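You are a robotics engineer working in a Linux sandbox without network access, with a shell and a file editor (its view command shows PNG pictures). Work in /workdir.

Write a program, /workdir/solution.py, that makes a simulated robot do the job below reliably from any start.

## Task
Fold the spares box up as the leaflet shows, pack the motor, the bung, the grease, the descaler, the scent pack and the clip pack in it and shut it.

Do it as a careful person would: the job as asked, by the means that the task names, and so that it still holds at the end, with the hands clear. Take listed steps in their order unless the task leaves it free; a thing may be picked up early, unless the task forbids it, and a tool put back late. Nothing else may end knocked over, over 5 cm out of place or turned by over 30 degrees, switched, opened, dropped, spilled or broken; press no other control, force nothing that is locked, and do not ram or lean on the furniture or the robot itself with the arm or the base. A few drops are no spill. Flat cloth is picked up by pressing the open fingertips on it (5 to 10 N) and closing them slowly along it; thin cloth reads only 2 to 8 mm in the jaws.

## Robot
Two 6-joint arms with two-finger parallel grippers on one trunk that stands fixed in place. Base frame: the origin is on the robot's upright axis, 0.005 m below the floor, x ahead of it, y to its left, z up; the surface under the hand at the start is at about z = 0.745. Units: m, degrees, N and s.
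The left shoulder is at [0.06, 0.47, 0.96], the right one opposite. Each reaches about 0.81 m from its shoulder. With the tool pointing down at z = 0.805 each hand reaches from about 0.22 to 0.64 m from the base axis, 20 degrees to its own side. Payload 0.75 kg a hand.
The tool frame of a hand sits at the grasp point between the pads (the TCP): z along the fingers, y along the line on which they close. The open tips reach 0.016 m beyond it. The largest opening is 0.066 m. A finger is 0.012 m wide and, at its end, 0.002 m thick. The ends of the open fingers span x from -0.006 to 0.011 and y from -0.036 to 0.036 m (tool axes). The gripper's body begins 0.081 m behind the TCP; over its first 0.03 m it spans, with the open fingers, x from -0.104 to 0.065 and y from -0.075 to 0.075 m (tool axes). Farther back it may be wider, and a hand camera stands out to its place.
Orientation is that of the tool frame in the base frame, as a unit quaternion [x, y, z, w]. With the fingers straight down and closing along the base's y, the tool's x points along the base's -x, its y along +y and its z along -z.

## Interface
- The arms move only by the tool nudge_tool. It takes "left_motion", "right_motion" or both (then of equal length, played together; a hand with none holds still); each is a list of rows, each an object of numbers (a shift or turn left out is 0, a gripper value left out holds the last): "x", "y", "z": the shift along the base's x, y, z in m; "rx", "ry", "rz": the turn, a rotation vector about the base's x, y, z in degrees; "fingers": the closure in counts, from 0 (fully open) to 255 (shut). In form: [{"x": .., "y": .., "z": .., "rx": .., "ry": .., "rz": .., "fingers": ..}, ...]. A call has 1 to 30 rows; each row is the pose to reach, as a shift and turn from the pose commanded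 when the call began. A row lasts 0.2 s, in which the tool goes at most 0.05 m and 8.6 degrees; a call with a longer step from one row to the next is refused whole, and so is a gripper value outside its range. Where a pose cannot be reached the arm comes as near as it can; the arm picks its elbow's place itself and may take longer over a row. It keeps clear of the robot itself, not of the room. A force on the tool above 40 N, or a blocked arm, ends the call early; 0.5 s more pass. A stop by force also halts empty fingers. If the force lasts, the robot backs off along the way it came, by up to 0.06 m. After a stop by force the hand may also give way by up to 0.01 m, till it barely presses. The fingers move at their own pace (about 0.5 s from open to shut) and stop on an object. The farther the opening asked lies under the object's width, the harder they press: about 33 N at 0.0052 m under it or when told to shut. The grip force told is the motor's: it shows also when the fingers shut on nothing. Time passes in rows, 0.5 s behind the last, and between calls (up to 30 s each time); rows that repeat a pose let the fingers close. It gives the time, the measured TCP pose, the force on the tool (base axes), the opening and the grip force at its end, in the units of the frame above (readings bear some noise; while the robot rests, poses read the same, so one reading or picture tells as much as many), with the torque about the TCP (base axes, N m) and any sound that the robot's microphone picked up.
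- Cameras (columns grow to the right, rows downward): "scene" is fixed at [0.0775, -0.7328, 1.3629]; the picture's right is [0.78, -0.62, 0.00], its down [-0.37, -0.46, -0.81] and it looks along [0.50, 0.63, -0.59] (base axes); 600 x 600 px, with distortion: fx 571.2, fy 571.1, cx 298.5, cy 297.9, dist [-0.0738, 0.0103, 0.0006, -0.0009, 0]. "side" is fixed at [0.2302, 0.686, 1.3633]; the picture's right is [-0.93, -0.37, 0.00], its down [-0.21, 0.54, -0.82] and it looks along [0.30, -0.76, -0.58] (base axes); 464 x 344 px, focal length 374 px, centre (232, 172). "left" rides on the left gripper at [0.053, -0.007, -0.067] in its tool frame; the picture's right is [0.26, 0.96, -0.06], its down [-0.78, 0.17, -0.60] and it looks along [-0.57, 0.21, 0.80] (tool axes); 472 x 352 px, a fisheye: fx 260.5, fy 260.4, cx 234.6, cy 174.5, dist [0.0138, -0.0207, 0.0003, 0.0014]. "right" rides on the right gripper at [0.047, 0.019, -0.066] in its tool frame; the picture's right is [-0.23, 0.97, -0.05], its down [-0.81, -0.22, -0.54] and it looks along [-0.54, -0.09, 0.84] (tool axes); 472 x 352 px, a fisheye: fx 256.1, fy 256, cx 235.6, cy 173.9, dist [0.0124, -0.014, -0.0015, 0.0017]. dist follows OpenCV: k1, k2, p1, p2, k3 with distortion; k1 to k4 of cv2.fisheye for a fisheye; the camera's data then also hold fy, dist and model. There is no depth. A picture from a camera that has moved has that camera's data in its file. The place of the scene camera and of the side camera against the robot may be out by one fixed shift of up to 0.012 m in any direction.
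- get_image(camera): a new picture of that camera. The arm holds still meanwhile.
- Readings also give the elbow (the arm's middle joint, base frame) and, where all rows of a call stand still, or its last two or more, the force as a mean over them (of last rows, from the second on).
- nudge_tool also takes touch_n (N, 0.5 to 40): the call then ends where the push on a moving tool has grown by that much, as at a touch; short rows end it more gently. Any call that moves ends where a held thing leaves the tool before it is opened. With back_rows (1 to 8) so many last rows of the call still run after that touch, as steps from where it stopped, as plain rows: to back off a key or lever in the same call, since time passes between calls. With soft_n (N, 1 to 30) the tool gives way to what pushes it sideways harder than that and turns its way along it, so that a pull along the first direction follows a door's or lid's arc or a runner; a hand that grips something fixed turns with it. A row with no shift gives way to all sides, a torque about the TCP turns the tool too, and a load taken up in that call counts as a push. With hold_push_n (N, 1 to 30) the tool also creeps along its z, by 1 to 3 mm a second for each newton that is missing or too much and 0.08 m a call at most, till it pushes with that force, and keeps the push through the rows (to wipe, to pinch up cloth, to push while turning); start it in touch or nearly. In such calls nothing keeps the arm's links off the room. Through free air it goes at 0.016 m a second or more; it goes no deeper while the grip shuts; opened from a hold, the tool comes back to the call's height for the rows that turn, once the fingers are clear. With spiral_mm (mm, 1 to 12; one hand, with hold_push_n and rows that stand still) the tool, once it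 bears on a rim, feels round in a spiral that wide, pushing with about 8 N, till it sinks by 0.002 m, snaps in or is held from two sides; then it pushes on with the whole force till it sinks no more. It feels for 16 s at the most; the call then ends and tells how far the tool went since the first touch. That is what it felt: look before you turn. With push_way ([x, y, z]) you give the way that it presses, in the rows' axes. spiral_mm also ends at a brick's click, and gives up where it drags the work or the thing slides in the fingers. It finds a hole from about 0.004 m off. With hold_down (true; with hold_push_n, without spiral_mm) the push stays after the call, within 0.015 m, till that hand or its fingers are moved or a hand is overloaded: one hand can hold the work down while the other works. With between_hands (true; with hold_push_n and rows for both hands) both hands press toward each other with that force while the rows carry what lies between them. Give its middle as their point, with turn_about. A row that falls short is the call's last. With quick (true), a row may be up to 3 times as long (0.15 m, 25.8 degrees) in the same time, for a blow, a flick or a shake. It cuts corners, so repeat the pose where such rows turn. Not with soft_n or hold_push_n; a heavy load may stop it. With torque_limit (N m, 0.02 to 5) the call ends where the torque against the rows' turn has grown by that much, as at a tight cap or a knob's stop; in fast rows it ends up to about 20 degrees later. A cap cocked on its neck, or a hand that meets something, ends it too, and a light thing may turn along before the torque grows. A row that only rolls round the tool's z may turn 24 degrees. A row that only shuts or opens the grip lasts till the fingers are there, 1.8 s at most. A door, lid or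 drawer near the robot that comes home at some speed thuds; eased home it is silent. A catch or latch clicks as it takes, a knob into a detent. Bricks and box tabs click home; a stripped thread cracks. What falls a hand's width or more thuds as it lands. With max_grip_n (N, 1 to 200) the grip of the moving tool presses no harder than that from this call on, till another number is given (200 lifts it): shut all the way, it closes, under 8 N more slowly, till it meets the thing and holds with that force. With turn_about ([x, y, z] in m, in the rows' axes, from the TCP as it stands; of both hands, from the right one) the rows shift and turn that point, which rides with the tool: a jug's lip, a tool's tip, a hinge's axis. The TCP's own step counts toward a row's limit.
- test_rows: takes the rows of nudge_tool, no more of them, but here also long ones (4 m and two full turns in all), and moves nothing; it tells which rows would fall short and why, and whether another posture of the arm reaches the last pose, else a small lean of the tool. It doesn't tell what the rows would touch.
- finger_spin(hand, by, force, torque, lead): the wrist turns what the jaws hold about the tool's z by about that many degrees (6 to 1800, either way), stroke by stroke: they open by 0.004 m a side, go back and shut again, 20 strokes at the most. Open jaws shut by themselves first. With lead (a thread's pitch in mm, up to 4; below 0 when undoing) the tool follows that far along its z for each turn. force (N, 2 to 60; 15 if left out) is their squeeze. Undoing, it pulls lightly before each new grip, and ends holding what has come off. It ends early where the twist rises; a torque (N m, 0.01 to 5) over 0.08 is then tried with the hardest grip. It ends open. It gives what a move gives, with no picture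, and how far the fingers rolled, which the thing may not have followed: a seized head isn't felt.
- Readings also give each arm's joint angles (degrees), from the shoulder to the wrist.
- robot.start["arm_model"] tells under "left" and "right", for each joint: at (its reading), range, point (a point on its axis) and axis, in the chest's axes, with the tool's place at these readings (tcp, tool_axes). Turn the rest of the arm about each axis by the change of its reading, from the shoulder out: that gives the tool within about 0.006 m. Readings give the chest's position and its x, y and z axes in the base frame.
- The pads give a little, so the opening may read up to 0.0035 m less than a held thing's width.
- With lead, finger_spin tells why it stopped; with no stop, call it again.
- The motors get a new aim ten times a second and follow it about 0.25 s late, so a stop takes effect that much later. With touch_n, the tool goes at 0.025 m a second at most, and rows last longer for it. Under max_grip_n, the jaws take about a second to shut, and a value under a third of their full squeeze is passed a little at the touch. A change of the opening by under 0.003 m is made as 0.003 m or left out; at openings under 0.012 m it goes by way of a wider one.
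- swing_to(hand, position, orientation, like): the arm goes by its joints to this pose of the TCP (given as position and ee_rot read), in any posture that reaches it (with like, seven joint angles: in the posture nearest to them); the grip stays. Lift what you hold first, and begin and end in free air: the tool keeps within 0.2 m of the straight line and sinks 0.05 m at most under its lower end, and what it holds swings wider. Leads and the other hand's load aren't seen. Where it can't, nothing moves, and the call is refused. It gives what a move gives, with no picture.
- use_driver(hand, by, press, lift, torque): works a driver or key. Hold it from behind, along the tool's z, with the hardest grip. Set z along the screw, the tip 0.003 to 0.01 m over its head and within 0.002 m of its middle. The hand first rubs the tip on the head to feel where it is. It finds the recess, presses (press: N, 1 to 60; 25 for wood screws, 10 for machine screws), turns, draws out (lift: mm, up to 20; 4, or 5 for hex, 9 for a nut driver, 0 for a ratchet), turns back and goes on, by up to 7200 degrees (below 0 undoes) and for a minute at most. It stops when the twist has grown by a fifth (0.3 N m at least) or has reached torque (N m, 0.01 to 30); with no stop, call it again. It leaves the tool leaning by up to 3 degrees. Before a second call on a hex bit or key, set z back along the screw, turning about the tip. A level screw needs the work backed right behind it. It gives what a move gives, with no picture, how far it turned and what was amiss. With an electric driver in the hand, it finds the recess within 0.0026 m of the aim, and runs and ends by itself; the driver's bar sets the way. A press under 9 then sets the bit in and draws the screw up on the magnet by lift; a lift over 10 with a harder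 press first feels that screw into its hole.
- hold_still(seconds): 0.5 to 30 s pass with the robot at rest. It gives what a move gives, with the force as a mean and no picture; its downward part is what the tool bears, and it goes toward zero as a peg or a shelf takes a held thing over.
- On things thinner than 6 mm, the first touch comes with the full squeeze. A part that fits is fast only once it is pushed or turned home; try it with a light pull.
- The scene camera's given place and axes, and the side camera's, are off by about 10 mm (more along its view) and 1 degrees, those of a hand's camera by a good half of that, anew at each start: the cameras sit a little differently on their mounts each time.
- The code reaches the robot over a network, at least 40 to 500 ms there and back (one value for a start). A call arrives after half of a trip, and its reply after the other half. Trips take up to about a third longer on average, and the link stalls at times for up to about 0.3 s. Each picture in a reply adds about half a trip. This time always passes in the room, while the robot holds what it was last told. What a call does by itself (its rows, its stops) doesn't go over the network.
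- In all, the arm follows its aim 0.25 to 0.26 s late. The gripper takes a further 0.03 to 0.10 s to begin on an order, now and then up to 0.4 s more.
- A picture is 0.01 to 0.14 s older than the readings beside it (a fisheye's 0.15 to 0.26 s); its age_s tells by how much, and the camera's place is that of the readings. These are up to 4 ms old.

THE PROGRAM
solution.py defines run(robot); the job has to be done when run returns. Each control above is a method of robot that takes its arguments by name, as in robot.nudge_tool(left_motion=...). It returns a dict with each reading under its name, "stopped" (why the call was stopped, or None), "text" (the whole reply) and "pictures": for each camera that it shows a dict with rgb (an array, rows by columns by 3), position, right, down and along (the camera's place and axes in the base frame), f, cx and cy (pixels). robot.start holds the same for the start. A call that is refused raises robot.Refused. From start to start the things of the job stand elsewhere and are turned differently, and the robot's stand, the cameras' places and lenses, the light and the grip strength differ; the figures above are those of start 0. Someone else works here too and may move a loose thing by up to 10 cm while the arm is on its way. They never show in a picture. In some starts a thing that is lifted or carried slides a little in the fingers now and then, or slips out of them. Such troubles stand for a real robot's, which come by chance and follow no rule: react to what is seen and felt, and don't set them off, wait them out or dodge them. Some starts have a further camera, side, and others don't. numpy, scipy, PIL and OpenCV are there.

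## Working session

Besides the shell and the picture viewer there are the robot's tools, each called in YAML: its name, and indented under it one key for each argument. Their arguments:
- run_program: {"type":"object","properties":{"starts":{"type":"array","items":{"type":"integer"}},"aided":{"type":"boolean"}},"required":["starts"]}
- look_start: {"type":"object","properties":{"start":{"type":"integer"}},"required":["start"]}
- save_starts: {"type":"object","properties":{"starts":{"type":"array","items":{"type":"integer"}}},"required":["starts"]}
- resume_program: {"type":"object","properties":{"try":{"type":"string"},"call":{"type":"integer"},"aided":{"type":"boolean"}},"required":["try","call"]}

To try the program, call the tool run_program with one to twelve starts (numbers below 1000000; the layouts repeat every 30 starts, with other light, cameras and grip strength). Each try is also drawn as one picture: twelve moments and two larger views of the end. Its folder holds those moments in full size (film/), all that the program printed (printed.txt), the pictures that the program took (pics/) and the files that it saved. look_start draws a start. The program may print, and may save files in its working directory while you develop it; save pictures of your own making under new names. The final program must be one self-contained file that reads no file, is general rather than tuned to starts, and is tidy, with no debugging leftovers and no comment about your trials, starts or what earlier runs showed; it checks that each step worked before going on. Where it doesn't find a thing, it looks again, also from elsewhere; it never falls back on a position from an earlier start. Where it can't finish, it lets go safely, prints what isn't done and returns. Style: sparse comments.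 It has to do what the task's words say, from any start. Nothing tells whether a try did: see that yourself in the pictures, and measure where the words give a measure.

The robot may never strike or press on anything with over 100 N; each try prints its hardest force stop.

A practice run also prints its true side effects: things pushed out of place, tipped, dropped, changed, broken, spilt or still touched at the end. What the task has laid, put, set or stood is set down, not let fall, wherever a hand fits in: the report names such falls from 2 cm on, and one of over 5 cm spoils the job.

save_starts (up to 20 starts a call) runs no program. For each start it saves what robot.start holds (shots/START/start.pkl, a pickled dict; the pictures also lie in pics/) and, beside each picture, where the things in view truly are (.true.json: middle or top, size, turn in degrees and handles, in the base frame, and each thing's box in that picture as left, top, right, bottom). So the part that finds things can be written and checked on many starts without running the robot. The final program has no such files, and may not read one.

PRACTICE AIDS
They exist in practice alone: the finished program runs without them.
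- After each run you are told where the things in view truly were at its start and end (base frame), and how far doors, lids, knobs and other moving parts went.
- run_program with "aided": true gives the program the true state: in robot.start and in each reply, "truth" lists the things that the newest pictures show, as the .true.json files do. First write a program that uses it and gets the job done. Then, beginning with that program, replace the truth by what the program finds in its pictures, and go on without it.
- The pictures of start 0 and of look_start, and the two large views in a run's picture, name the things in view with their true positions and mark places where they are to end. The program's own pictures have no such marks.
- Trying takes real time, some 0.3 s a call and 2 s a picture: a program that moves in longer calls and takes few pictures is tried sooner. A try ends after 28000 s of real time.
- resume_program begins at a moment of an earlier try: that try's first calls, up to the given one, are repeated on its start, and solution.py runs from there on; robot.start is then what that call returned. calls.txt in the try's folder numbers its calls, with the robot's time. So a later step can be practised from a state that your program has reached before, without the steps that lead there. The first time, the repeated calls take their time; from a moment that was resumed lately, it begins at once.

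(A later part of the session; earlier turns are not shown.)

```bash
cd /workdir && ls && wc -l src/* && cat dev/build.sh && cat src/z_job.py
```

```text
__pycache__
dev
pics
runs
shots
solution.py
src
src_old1
src_old2
src_old3
start0
tmp
   180 src/a_geom.py
    75 src/b_kin.py
    90 src/c_box.py
   260 src/d_arms.py
   125 src/e_blank.py
   243 src/f_plan.py
   196 src/g_survey.py
   150 src/h_things.py
   211 src/i_track.py
   320 src/j_strokes.py
   145 src/k_pack.py
   122 src/l_shift.py
   280 src/m_walls.py
   123 src/n_lid.py
   130 src/z_job.py
  2650 total
#!/bin/bash
cd /workdir
for f in src/[a-z]_*.py; do cat $f; printf '\n\n'; done > solution.py
if [ -n "$1" ]; then cat dev/harness.py "$@" >> solution.py; else python3 - <<'P'
s=open('/workdir/solution.py').read().rstrip()+'\n'; open('/workdir/solution.py','w').write(s)
P
fi
python3 -m py_compile solution.py
MOST_TRIES = 10


class Job(Closer):
    """Takes, again and again, the first step that the cameras show to be undone."""

    def __init__(self, robot):
        super().__init__(robot)
        self.place = self.carried = None
        self.bends, self.tries = {}, Counter()

    def short(self, name, wanted):
        """Whether a fold stays under the wanted angle; one that has often been worked on is let off a little."""
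        worked = self.tries["crimp", name] + self.tries["crease_ear", name]
        return self.scene.angles[name] < wanted - 2 * np.clip(worked - 1, 0, 4)

    def overbend(self, name, first, wanted):
        """How far to bend a crease: further each time that it has sprung back short of the wanted angle."""
        more = np.clip((wanted - self.scene.angles[name]) / 0.55, 3, 10)
        return np.clip(self.bends.get(name, 0) + more, first, 172)

    def wall_steps(self):
        angles, sides = self.scene.angles, (-self.near, self.near)
        if max(angles["side", s] for s in sides) < 12:
            for thing in self.scene.things:
                if self.off_work(thing.pose[:3, 3]) < WORK_ROOM:
                    yield "making room", self.set_aside, thing
            if misplacement(self.scene.box, self.first_place) > (2 if self.aft.holds else 1):
                yield "placing the blank", self.push_blank
        for s in sides:
            if angles["side", s] < 14 or angles["side", s] < 42 and angles["front ear", s] > 30:
                yield "lifting the sides", self.lift_side, s
        for s in sides[::-1]:
            if angles["side", s] < 42:
                yield "drawing the sides up", self.draw_side, ("side", s)
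            if self.short(("side", s), 82 if s == self.near else 79) and ("front ear", s) not in self.bends:
                yield "creasing the sides", self.crimp, ("side", s), 156
        for ear in FRONT_EARS[::-self.near] + BACK_EARS[::-self.near]:
            if angles[ear] < 42:
                yield "turning the ears in", self.turn_ear, ear
            if self.short(ear, 75):
                yield "creasing the ears", self.crease_ear, ear, self.overbend(ear, 154 if ear in FRONT_EARS else 164, 88)
        if angles["front"] < 30:
            yield "raising the front wall", self.raise_front
        elif angles["front"] < 80 or angles["rim"] + angles["inner"] < 165:
            yield "rolling the front wall over", self.roll_front
        yield "locking the front wall", self.lock_front, 26

    def steps(self):
        scene, angles = self.scene, self.scene.angles
        if self.place is None:
            yield "finding the box", self.start
        if angles["side", self.near] > 70 and angles["lid"] < 20 and misplacement(scene.box, self.place) > (2.5 if self.aft.holds else 1.6):
            yield "drawing the box into place", self.drag_box
        if self.clicks < 2:
            yield from self.wall_steps()
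        if angles["lid"] < 20:
            for ear in BACK_EARS[::-self.near]:
                if self.short(ear, 83) and self.bends.get(ear, 0) < 172:
                    yield "creasing the ears", self.crease_ear, ear, self.overbend(ear, 164, 88)
        if angles["back"] < 20 and min(angles[wing] for wing in WINGS) < 42:
            yield "raising the back wall", self.raise_back
        for thing in sorted(scene.things, key=lambda t: list(KINDS).index(t.name)):
            if not thing.packed:
                yield "packing the " + thing.name, self.pack, thing
        if len(scene.things) < len(KINDS):
            yield "finding the things", self.search
        for wing in WINGS[::-self.near]:
            if angles[wing] < 42:
                yield "turning the wings up", self.turn_panel, wing, 125
        if angles["flap"] < 55:
            yield "turning the flap up", self.turn_panel, "flap", 135
        for wing in WINGS[::-self.near]:
            if self.short(wing, 88) and angles["lid"] < 20:
                yield "creasing the wings", self.crimp, wing, self.overbend(wing, 165, 93)
        if angles["back"] + 0.75 * angles["lid"] < 4:
            yield "lifting the lid", self.lift_lid
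        if angles["back"] + angles["lid"] < 172:
            yield "shutting the lid", self.shut_lid

    def start(self):
        self.survey([Picture(data) for data in self.robot.start["pictures"].values()])
        self.choose_place()

    def free_hands(self):
        if self.carried:
            self.end_carry()
        for arm in sorted(self.arms.values(), key=lambda arm: bool(arm.holds)):
            self.back_off(arm)

    def recover(self):
        """Take the hands off the work and see how the box is now."""
        self.free_hands()
        if self.place is not None:
            begun = min(self.scene.angles[ear] for ear in FRONT_EARS + BACK_EARS) > 60
            self.park(self.aft)
            self.inspect(self.fore, *(LID + BACK_EARS if self.clicks >= 2 else SIDES + BACK_EARS + (FRONT if begun else FRONT_EARS)),
                         span=WIDE_SEARCH)

    def attempt(self, action, *arguments):
        try:
            action(*arguments)
        except Trouble as trouble:
            print("While %s: %s" % (self.doing, trouble))
            return False
        return True

    def work(self):
        while step := next(self.steps(), None):
            self.doing, action, *arguments = step
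            task = action.__name__, *arguments[:1]
            self.tries[task] += 1
            if self.tries[task] > MOST_TRIES:
                return False
            if not self.attempt(action, *arguments) and not any(self.attempt(self.recover) for _ in range(3)):
                return False
        return True

    def stand_back(self):
        self.attempt(self.free_hands)
        for arm in self.arms.values():
            self.attempt(self.park, arm)


def run(robot):
    job = Job(robot)
    try:
        print("The box is folded, packed and shut." if job.work() else "Not done: %s, and what comes after it." % job.doing)
    finally:
        job.stand_back()
```

```bash
cd /workdir && cat src/a_geom.py src/c_box.py src/d_arms.py
```

```text
import re
from collections import Counter

import cv2
import numpy as np
from scipy import ndimage
from scipy.optimize import least_squares, linear_sum_assignment
from scipy.spatial.transform import Rotation

MM = 0.001
EX, EY, EZ = np.eye(3)


def unit(v):
    v = np.asarray(v, float)
    return v / np.maximum(np.linalg.norm(v, axis=-1, keepdims=True), 1e-12)


def rot(axis, degrees):
    return cv2.Rodrigues(unit(axis) * np.radians(degrees))[0]


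def rotvec(R):
    return Rotation.from_matrix(R).as_rotvec()


def turned(axis, radians):
    """Rotations about a coordinate axis (0, 1 or 2), for any array of angles."""
    i, j = (axis + 1) % 3, (axis + 2) % 3
    R = np.zeros(np.shape(radians) + (3, 3))
    R[..., axis, axis] = 1
    R[..., i, i] = R[..., j, j] = np.cos(radians)
    R[..., j, i] = np.sin(radians)
    R[..., i, j] = -R[..., j, i]
    return R


def frame(R=None, p=(0, 0, 0)):
    R = np.eye(3) if R is None else R
    T = np.zeros(np.broadcast_shapes(R.shape[:-2], np.shape(p)[:-1]) + (4, 4))
    T[..., :3, :3], T[..., :3, 3], T[..., 3, 3] = R, p, 1
    return T


def twist(v):
    return frame(cv2.Rodrigues(np.asarray(v[3:6], float))[0], v[:3])


def inv(T):
    R = np.swapaxes(T[..., :3, :3], -1, -2)
    return frame(R, -(R @ T[..., :3, 3:])[..., 0])


def apply(T, points):
    points = np.asarray(points, float)
    shift = T[..., None, :3, 3] if T.ndim > 2 and points.ndim > 1 else T[..., :3, 3]
    return points @ np.swapaxes(T[..., :3, :3], -1, -2) + shift


def hinge(point, axis, degrees):
    R = rot(axis, degrees)
    return frame(R, point - R @ point)


def shift(way):
    return frame(None, way)


def flat(x, y, z, degrees):
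    return frame(turned(2, np.radians(degrees)), np.stack(np.broadcast_arrays(x, y, z), -1))


def heading(T):
    return np.degrees(np.arctan2(T[..., 1, 0], T[..., 0, 0]))


class Picture:
    """An image with its lens model and the camera pose that came with it."""

    def __init__(self, data):
        self.rgb = np.ascontiguousarray(data["rgb"], np.uint8)
        self.h, self.w = self.rgb.shape[:2]
        self.f = np.array([data["f"], data.get("fy", data["f"])], float)
        self.c = np.array([data["cx"], data["cy"]], float)
        self.fisheye = data.get("model") == "fisheye"
        self.k = np.zeros(5)
        if data.get("dist") is not None:
            self.k[:len(data["dist"])] = data["dist"]
        u, _, vt = np.linalg.svd(np.column_stack([data["right"], data["down"], data["along"]]))
        self.pose = frame(u @ vt, data["position"])

    def _distort(self, xy):
        k1, k2, p1, p2, k3 = self.k
        x, y = xy[..., 0], xy[..., 1]
        r2 = np.minimum(x * x + y * y, 2.0)
        g = 1 + r2 * (k1 + r2 * (k2 + r2 * k3))
        return np.stack([x * g + 2 * p1 * x * y + p2 * (r2 + 2 * x * x),
                         y * g + p1 * (r2 + 2 * y * y) + 2 * p2 * x * y], -1)

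    def _bend(self, t):
        k, t2 = self.k, np.minimum(t * t, 2.0)
        return 1 + t2 * (k[0] + t2 * (k[1] + t2 * (k[2] + t2 * k[3])))

    def pixels(self, local):
        """Pixels of points given in the camera's own frame."""
        if self.fisheye:
            r = np.maximum(np.hypot(local[..., 0], local[..., 1]), 1e-9)
            t = np.arctan2(r, local[..., 2])
            xy = local[..., :2] * (t * self._bend(t) / r)[..., None]
        else:
            xy = self._distort(local[..., :2] / np.maximum(local[..., 2:], 1e-3))
        return xy * self.f + self.c

    def rays(self, uv):
        """Unit rays of pixels in the camera's own frame."""
        xy = (np.asarray(uv, float) - self.c) / self.f
        if self.fisheye:
            r = np.maximum(np.hypot(xy[..., 0], xy[..., 1]), 1e-9)
            t = r
            for _ in range(6):
                t = r / self._bend(t)
            return np.concatenate([xy * (np.sin(t) / r)[..., None], np.cos(t)[..., None]], -1)
        g = xy
        for _ in range(8):
            g = g + xy - self._distort(g)
        return unit(np.concatenate([g, np.ones_like(g[..., :1])], -1))

    def project(self, points, pose=None):
        return self.pixels(apply(inv(self.pose if pose is None else pose), points))

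    def inside(self, uv, margin=2):
        return ((uv[..., 0] >= margin) & (uv[..., 0] <= self.w - 1 - margin)
                & (uv[..., 1] >= margin) & (uv[..., 1] <= self.h - 1 - margin))


def sample(image, uv):
    uv = np.asarray(uv, np.float32)
    grid = uv if uv.ndim == 3 else uv.reshape(-1, 1, 2)
    out = cv2.remap(image, grid[..., 0], grid[..., 1], cv2.INTER_LINEAR, borderMode=cv2.BORDER_CONSTANT)
    return out.reshape(uv.shape[:-1] + image.shape[2:])


def blur(image, sigma):
    return cv2.GaussianBlur(np.asarray(image, np.float32), (0, 0), sigma)


def grown(mask, steps):
    """The mask enlarged by so many pixels, or shrunk for a negative number."""
    kernel = cv2.getStructuringElement(cv2.MORPH_ELLIPSE, (2 * abs(steps) + 1,) * 2)
    return (cv2.dilate if steps > 0 else cv2.erode)(mask.astype(np.uint8), kernel) > 0


def patches(mask, least):
    """The connected parts of a mask that have at least so many pixels."""
    labels, _ = ndimage.label(mask)
    return (np.bincount(labels.ravel()) >= least)[labels] & mask


def hull_mask(shape, pixels):
    hull = cv2.convexHull(np.round(np.asarray(pixels) * 16).astype(np.int32))
    return cv2.fillConvexPoly(np.zeros(shape, np.uint8), hull, 1, shift=4) > 0


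class Grid:
    """Square cells on a part of the table; columns run along x, rows along y."""

    def __init__(self, low, high, cell):
        self.low, self.cell = np.array(low, float), cell
        self.xy = np.stack(np.meshgrid(*(np.arange(a, b, cell) for a, b in zip(low, high))), -1)
        self.shape = self.xy.shape[:2]

    def points(self, z):
        return np.insert(self.xy, 2, z, 2)

    def pixels(self, points):
        return (np.asarray(points)[..., :2] - self.low) / self.cell

    def read(self, image, points):
        i = np.clip(np.round(self.pixels(points)).astype(int), 0, np.array(self.shape[::-1]) - 1)
        return image[i[..., 1], i[..., 0]]
# Box frame: origin in the middle of the bottom panel, y toward the lid, z up; lengths in mm.
HALF_CARD = 1.6
MASS_CENTRE = np.array([0, 62, 0]) * MM


def _mirrored(half):
    return half + [(-x, y) for x, y in reversed(half)]


def _panels():
    """name: (parent, point on the crease, axis of folding, outline in the flat blank)."""
    panels = {
        "bottom": (None, (0, 0), EX, _mirrored([(91.6, -81.6), (91.6, 81.6)])),
        "front": ("bottom", (0, -81.6), -EX, _mirrored([(93.2, -132.6), (93.2, -81.6)])),
        "rim": ("front", (0, -132.6), -EX, _mirrored([(89.3, -139.2), (89.3, -132.6)])),
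        "inner": ("rim", (0, -139.2), -EX,
                  _mirrored([(33, -188.3), (35, -191.4), (66, -191.4), (68, -188.3), (86.6, -188.3), (89.3, -139.2)])),
        "back": ("bottom", (0, 81.6), EX, _mirrored([(91.6, 81.6), (91.6, 132.6)])),
        "lid": ("back", (0, 132.6), EX, _mirrored([(87, 132.6), (87, 285.3)])),
        "flap": ("lid", (0, 285.3), EX, _mirrored([(82, 285.3), (70, 328.8)])),
    }
    for s in (-1, 1):
        def sided(points):
            return [(s * x, y) for x, y in points][::s]
        panels["side", s] = ("bottom", (s * 91.6, 0), -s * EY, sided([(91.6, -78), (143, -78), (143, 78), (91.6, 78)]))
        panels["front ear", s] = (("side", s), (0, -78), -EX,
                                  sided([(95, -137.5), (131.2, -137.5), (141.2, -118), (141.2, -78), (95, -78)]))
        panels["back ear", s] = (("side", s), (0, 78), EX,
                                 sided([(95, 78), (141.2, 78), (141.2, 116.5), (131, 135.8), (95, 135.8)]))
        panels["wing", s] = ("lid", (s * 87, 0), -s * EY,
                             sided([(87, 137.4), (101.5, 142.7), (113.5, 155.3), (123, 170.8), (130, 187.3),
                                    (130, 262.3), (87, 279.7)]))
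    return {name: (parent, np.append(pivot, 0) * MM, axis, np.array(outline, float) * MM)
            for name, (parent, pivot, axis, outline) in panels.items()}


PANELS = _panels()
SLABS = {name: (np.append(outline.min(0), -HALF_CARD * MM), np.append(outline.max(0), HALF_CARD * MM))
         for name, (_, _, _, outline) in PANELS.items()}
CREASES = {name: frame(np.column_stack([np.cross(EZ, axis), EZ, axis]), pivot)
           for name, (_, pivot, axis, _) in PANELS.items()}


def panel_frames(angles):
    frames = {None: np.eye(4)}
    for name, (parent, pivot, axis, _) in PANELS.items():
        frames[name] = frames[parent] @ hinge(pivot, axis, angles.get(name, 0))
    return frames


def posed(box, angles):
    return box @ np.array(list(panel_frames(angles).values())[1:])


def within(outline, points):
    x, y = points[..., 0, None], points[..., 1, None]
    a, b = outline, np.roll(outline, -1, 0)
    crossing = (a[:, 1] > y) != (b[:, 1] > y)
    at = a[:, 0] + (y - a[:, 1]) * (b[:, 0] - a[:, 0]) / (b[:, 1] - a[:, 1] + 1e-12)
    return (crossing & (x < at)).sum(-1) % 2 == 1


def _cut_edges(step=5 * MM):
    """name: points along the panel's cut edges, with their outward normals."""
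    edges = {}
    for name, (_, _, _, outline) in PANELS.items():
        points, normals = [], []
        for a, b in zip(outline, np.roll(outline, -1, 0)):
            count = int(np.linalg.norm(b - a) / step)
            normal = unit([b[1] - a[1], a[0] - b[0]])
            for i in range(count):
                p = a + (b - a) * (i + 0.5) / count
                if not any(within(other[3], p + normal * 0.3 * MM) for other in PANELS.values()):
                    points.append([*p, 0])
                    normals.append([*normal, 0])
        edges[name] = np.reshape(points, (-1, 3)), np.reshape(normals, (-1, 3))
    return edges


CUT_EDGES = _cut_edges()


def _blank_outline():
    points = np.vstack([e[0] for e in CUT_EDGES.values()])
    normals = np.vstack([e[1] for e in CUT_EDGES.values()])
    free = ~np.any([within(p[3], points + normals * 6 * MM) for p in PANELS.values()], 0)
    return points[free] + EZ * HALF_CARD * MM, normals[free]


OUTLINE = _blank_outline()
class Trouble(Exception):
    """A step did not work."""


class FellShort(Trouble):
    """An arm could not take a pose."""


MAX_OPENING = 0.066
TIP = np.array([3, 0, 15]) * MM
NO_LOAD = np.zeros((0, 4))
STIFFNESS = np.array([45, 265, 227, 78, 37, 10.4])
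SAG = np.radians([0, 0.168, 0.158, 0.8, 0.7, 0])
FRICTION = np.radians([0.22, 0.1, 0.3, 0.12, 0.06, 0.3])
LOAD_FRICTION = np.radians([0, 0.09, 0.035, 0, 0, 0])


def gravity_torque(hand, q):
    tool, points, axes = chain(hand, q)
    masses = np.array([0, 0.79, 0.32, 0.41, 0.115, 0.6])
    forearm = points[3] - points[2]
    centres = np.array([points[0], points[1] + 0.7 * (points[2] - points[1]), points[2] + 0.35 * forearm,
                        points[2] + 0.84 * forearm, points[3] + 0.047 * axes[5], apply(tool, [-0.015, 0, -0.09])])
    carried = np.cumsum(masses[::-1])[::-1]
    lever = np.cumsum((masses[:, None] * centres)[::-1], 0)[::-1] - carried[:, None] * points
    return 9.81 * (axes[:, 1] * lever[:, 0] - axes[:, 0] * lever[:, 1])


def between(A, B, t):
    turn = cv2.Rodrigues(rotvec(B[:3, :3] @ A[:3, :3].T) * t)[0]
    return frame(turn @ A[:3, :3], A[:3, 3] + t * (B[:3, 3] - A[:3, 3]))


def apart(A, B):
    """Distance in metres and angle in degrees between two poses."""
    cosine = ((A[..., :3, :3] * B[..., :3, :3]).sum((-1, -2)) - 1) / 2
    return np.linalg.norm(B[..., :3, 3] - A[..., :3, 3], axis=-1), np.degrees(np.arccos(np.clip(cosine, -1, 1)))


class Arm:
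    """One arm: its readings, what it was told, and where it truly is."""

    def __init__(self, hand, start):
        self.hand = hand
        self.shoulder = SHOULDER * [1, SIDE[hand], 1]
        self.errors = np.zeros(17)
        self.read(start)
        self.camera = Picture(start["pictures"][hand])
        self.mount = inv(chain(hand, self.q)[0]) @ self.camera.pose
        self.sag, self.drag = np.ones(6), np.ones(6)
        self.lags = []
        self.load, self.holds = NO_LOAD, None
        self.asked = self.opening
        self.guess_told()

    def guess_told(self):
        """Work out the joints' aims from the motors' torque."""
        self.way, self.push, self.arrivals = np.zeros(6), np.zeros(3), 0
        _, points, axes = chain(self.hand, self.q)
        self.told = self.q - self.lag(self.q, self.way) - np.cross(axes, points[3] - points) @ self.force / STIFFNESS

    def read(self, reading):
        q = joints_of(reading, self.hand)
        T = chain(self.hand, q)[0]
        T[:3, 3] = reading[self.hand + "_position"]
        self.q = np.r_[solve_arm(self.hand, T, q)[0][:3], q[3:]]
        self.opening = reading[self.hand + "_opening"]
        self.force = np.array(reading.get(self.hand + "_mean force", reading[self.hand + "_force"]))

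    def base(self, errors):
        return frame(None, self.shoulder) @ twist(np.append(errors[:5], 0)) @ frame(None, -self.shoulder)

    def tool(self, q=None, errors=None):
        errors = self.errors if errors is None else errors
        return self.base(errors) @ chain(self.hand, (self.q if q is None else q) + errors[5:11])[0]

    def lens(self, errors=None):
        return self.mount @ twist((self.errors if errors is None else errors)[11:])

    def solve(self, T, near=None):
        offsets = self.errors[5:11]
        q, spare = solve_arm(self.hand, inv(self.base(self.errors)) @ T, None if near is None else near + offsets)
        return q - offsets, spare

    def lag(self, q, way):
        """How far the joints stay off their aim when they move that way."""
        load = gravity_torque(self.hand, q)
        return self.sag * SAG * load - way * self.drag * (FRICTION + LOAD_FRICTION * np.abs(load))

    def learn_lag(self, moved):
        self.arrivals += 1
        self.told = self.told + (self.q - self.told - self.lag(self.q, self.way)) * moved / min(self.arrivals + 2, 8)
        load = gravity_torque(self.hand, self.q)
        terms = [SAG * load, -self.way * (FRICTION + LOAD_FRICTION * np.abs(load)), self.q - self.told]
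        self.lags = self.lags[-40:] + [np.array(terms) * moved]
        for j, data in enumerate(np.degrees(self.lags).transpose(2, 0, 1)):
            data = np.vstack([data, [[0.4, 0, 0.4], [0, 0.2, 0.2]]])
            self.sag[j], self.drag[j] = np.clip(np.linalg.lstsq(data[:, :2], data[:, 2], rcond=None)[0], 0, 2.5)

    def route(self, poses, forces, openings, step, turn):
        """Joint angles, pushes and openings along straight lines through the poses."""
        route, loads, A = [self.q], [np.append(self.push, self.asked)], self.tool()
        for B, load in zip(poses, np.column_stack([forces, openings])):
            distance, angle = apart(A, B)
            count = max(1, int(np.ceil(max(distance / step, angle / turn, np.linalg.norm(load - loads[-1]) / 4))))
            loads += list(np.linspace(loads[-1], load, count + 1)[1:])
            for i in range(count):
                route.append(self.solve(between(A, B, (i + 1) / count), route[-1])[0])
            A = B
        return route[1:], np.array(loads)[1:, :3], np.array(loads)[1:, 3]

    def give(self, q, force):
        """How far the aims have to lead the joints for the fingertips to push with that force."""
        tool, points, axes = chain(self.hand, q)
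        return np.cross(axes, apply(tool, TIP) - points) @ force / STIFFNESS

    def yielding(self, force):
        """How far that force moves the free fingertips."""
        return apply(self.tool(self.q + self.give(self.q, force)), TIP) - apply(self.tool(), TIP)

    def bridged(self, aims, openings):
        """(aim, opening) rows, with further ones wherever a step is too long for a row."""
        rows = [(self.told, None)]
        for q, opening in zip(aims, np.broadcast_to(openings, len(aims))):
            distance, angle = apart(chain(self.hand, rows[-1][0])[0], chain(self.hand, q)[0])
            rows += [(a, opening) for a in np.linspace(rows[-1][0], q, int(max(distance / 0.04, angle / 7.5)) + 2)[1:]]
        return rows[1:]

    def rows(self, plan):
        origin, rows = chain(self.hand, self.told)[0], []
        for self.told, opening in plan:
            T = chain(self.hand, self.told)[0]
            values = np.r_[T[:3, 3] - origin[:3, 3], np.degrees(rotvec(T[:3, :3] @ origin[:3, :3].T))]
            rows.append(dict(zip(("x", "y", "z", "rx", "ry", "rz"), values.tolist())))
            if opening is not None:
                self.asked, rows[-1]["fingers"] = float(opening), closure(opening)
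        return rows

    def aims(self, route):
        """What the joints have to be told in order to follow the route."""
        aims, at = [], self.q.copy()
        for q in route:
            moving = np.abs(q - at) > np.radians(0.03)
            self.way = np.where(moving, np.sign(q - at), self.way)
            at = np.where(moving, q, at)
            aims.append(q - self.lag(q, self.way))
        return aims


def closure(opening):
    return float(np.clip(255 * (1 - opening / MAX_OPENING), 0, 255))


class Rig:
    """Both arms and the cameras."""

    def __init__(self, robot):
        self.robot = robot
        self.arms = {hand: Arm(hand, robot.start) for hand in SIDE}
        self.reply = robot.start
        self.clicks = 0

    def other(self, arm):
        return self.arms["left" if arm.hand == "right" else "right"]

    def _note(self, reply):
        self.reply = reply
        self.clicks += str(reply.get("heard")).count("click")
        for arm in self.arms.values():
            arm.read(reply)

    def send(self, aims, openings=None, **options):
        """Play joint aims, {arm: [q, ...]}, and openings, {arm: m or [m, ...]}, as rows."""
        plans = {arm: arm.bridged(qs, (openings or {}).get(arm)) for arm, qs in aims.items()}
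        stops = 0
        while plans:
            count = min(30, max(map(len, plans.values())))
            motions = {arm.hand + "_motion": arm.rows((plan + plan[-1:] * count)[:count]) for arm, plan in plans.items()}
            try:
                self._note(self.robot.nudge_tool(**motions, **options))
                why = self.reply["stopped"]
            except self.robot.Refused as refusal:
                why = str(refusal)
            if not why and "short" in self.reply["text"]:
                for arm in plans:
                    arm.guess_told()
                raise FellShort("a move fell short")
            if not why:
                plans = {arm: plan[count:] for arm, plan in plans.items() if plan[count:]}
                continue
            row, stops = re.search(r"row (\d+)", why), stops + 1
            done = int(row[1]) - 1 if row else count
            pending = [(arm, arm.push, plans.get(arm, [])[done:] or [(arm.told, None)]) for arm in self.arms.values()]
            for arm in self.arms.values():
                arm.guess_told()
            if stops > 5 or "left the tool" not in why or any(len(arm.load) for arm in plans):
                raise Trouble(why)
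            for arm, push, plan in pending:
                arm.push, plans[arm] = push, arm.bridged(*zip(*plan))

    def follow(self, arm, poses, forces=np.zeros(3), step=0.01, turn=6, opening=None, rest=1):
        """Go through the poses in straight lines while the fingertips push with the forces."""
        openings = np.broadcast_to(arm.asked if opening is None else opening, len(poses))
        route, pushes, openings = arm.route(poses, np.broadcast_to(forces, (len(poses), 3)), openings, step, turn)
        aims = [a + arm.give(q, push) for a, q, push in zip(arm.aims(route), route, pushes)]
        self.send({arm: aims + aims[-1:] * rest}, opening is not None and {arm: np.pad(openings, (0, rest), "edge")})
        arm.push = pushes[-1]

    def together(self, moves, count):
        """Move both hands at once: {arm: (poses, force)}, with count rows from each pose to the next."""
        aims = {}
        for arm, (poses, force) in moves.items():
            route = [arm.solve(between(A, B, (i + 1) / count), arm.q)[0] for A, B in zip(poses, poses[1:]) for i in range(count)]
            aims[arm] = [a + arm.give(q, force) for a, q in zip(arm.aims(route), route)]
            arm.push = force
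        self.send(aims)

    def reach(self, arm, T, way, most, within=1.2 * MM, tip=TIP, tries=4):
        """Adjust the push along a way until the fingertips are at their place; gives what they stay short by."""
        for _ in range(tries + 1):
            short = (apply(T, tip) - apply(arm.tool(), tip)) @ way
            more = np.clip(np.clip(short / (arm.yielding(way) @ way), -4, 4), -2 - arm.push @ way, most - arm.push @ way)
            if abs(short) < within or abs(more) < 0.1 or _ == tries:
                return short
            goal = arm.told + arm.give(arm.q, more * way)
            self.send({arm: [(arm.told + goal) / 2, goal, goal]})
            arm.push = arm.push + more * way

    def lean(self, arm, force, firm=1.0):
        """Push on what the fingertips rest against; firm is the share of the joints' friction that is added."""
        lead = arm.give(arm.q, force)
        arm.way = firm * np.clip(lead / np.radians(0.2), -1, 1)
        goal = arm.q - arm.lag(arm.q, arm.way) + lead
        self.send({arm: arm.told + np.outer([0.35, 0.7, 1, 1], goal - arm.told)})
        arm.push = force

    def wait(self, seconds):
        self._note(self.robot.hold_still(seconds=seconds))

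    def settle(self, arm, T, within=0.7 * MM, tries=3):
        """Correct a pose in free air."""
        goal = arm.solve(T, arm.q)[0]
        for _ in range(tries):
            if apart(arm.tool(), T)[0] < within:
                break
            miss = goal - arm.q
            way = np.where(np.abs(miss) > np.radians(0.05), np.sign(miss), arm.way)
            told = np.where(way == arm.way, arm.told + miss, goal - arm.lag(goal, 0.9 * way))
            arm.way = way
            self.send({arm: [told] * 2})

    def fingers(self, arm, opening, **options):
        self.send({arm: [arm.told] * 2}, {arm: [opening]}, **options)

    def look(self, arm):
        picture = Picture(self.robot.get_image(camera=arm.hand)["pictures"][arm.hand])
        picture.q = solve_arm(arm.hand, picture.pose @ inv(arm.mount), arm.q)[0]
        picture.arm, picture.other = arm, (self.other(arm).q, self.other(arm).opening)
        picture.pose = arm.tool(picture.q) @ arm.lens()
        return picture
```

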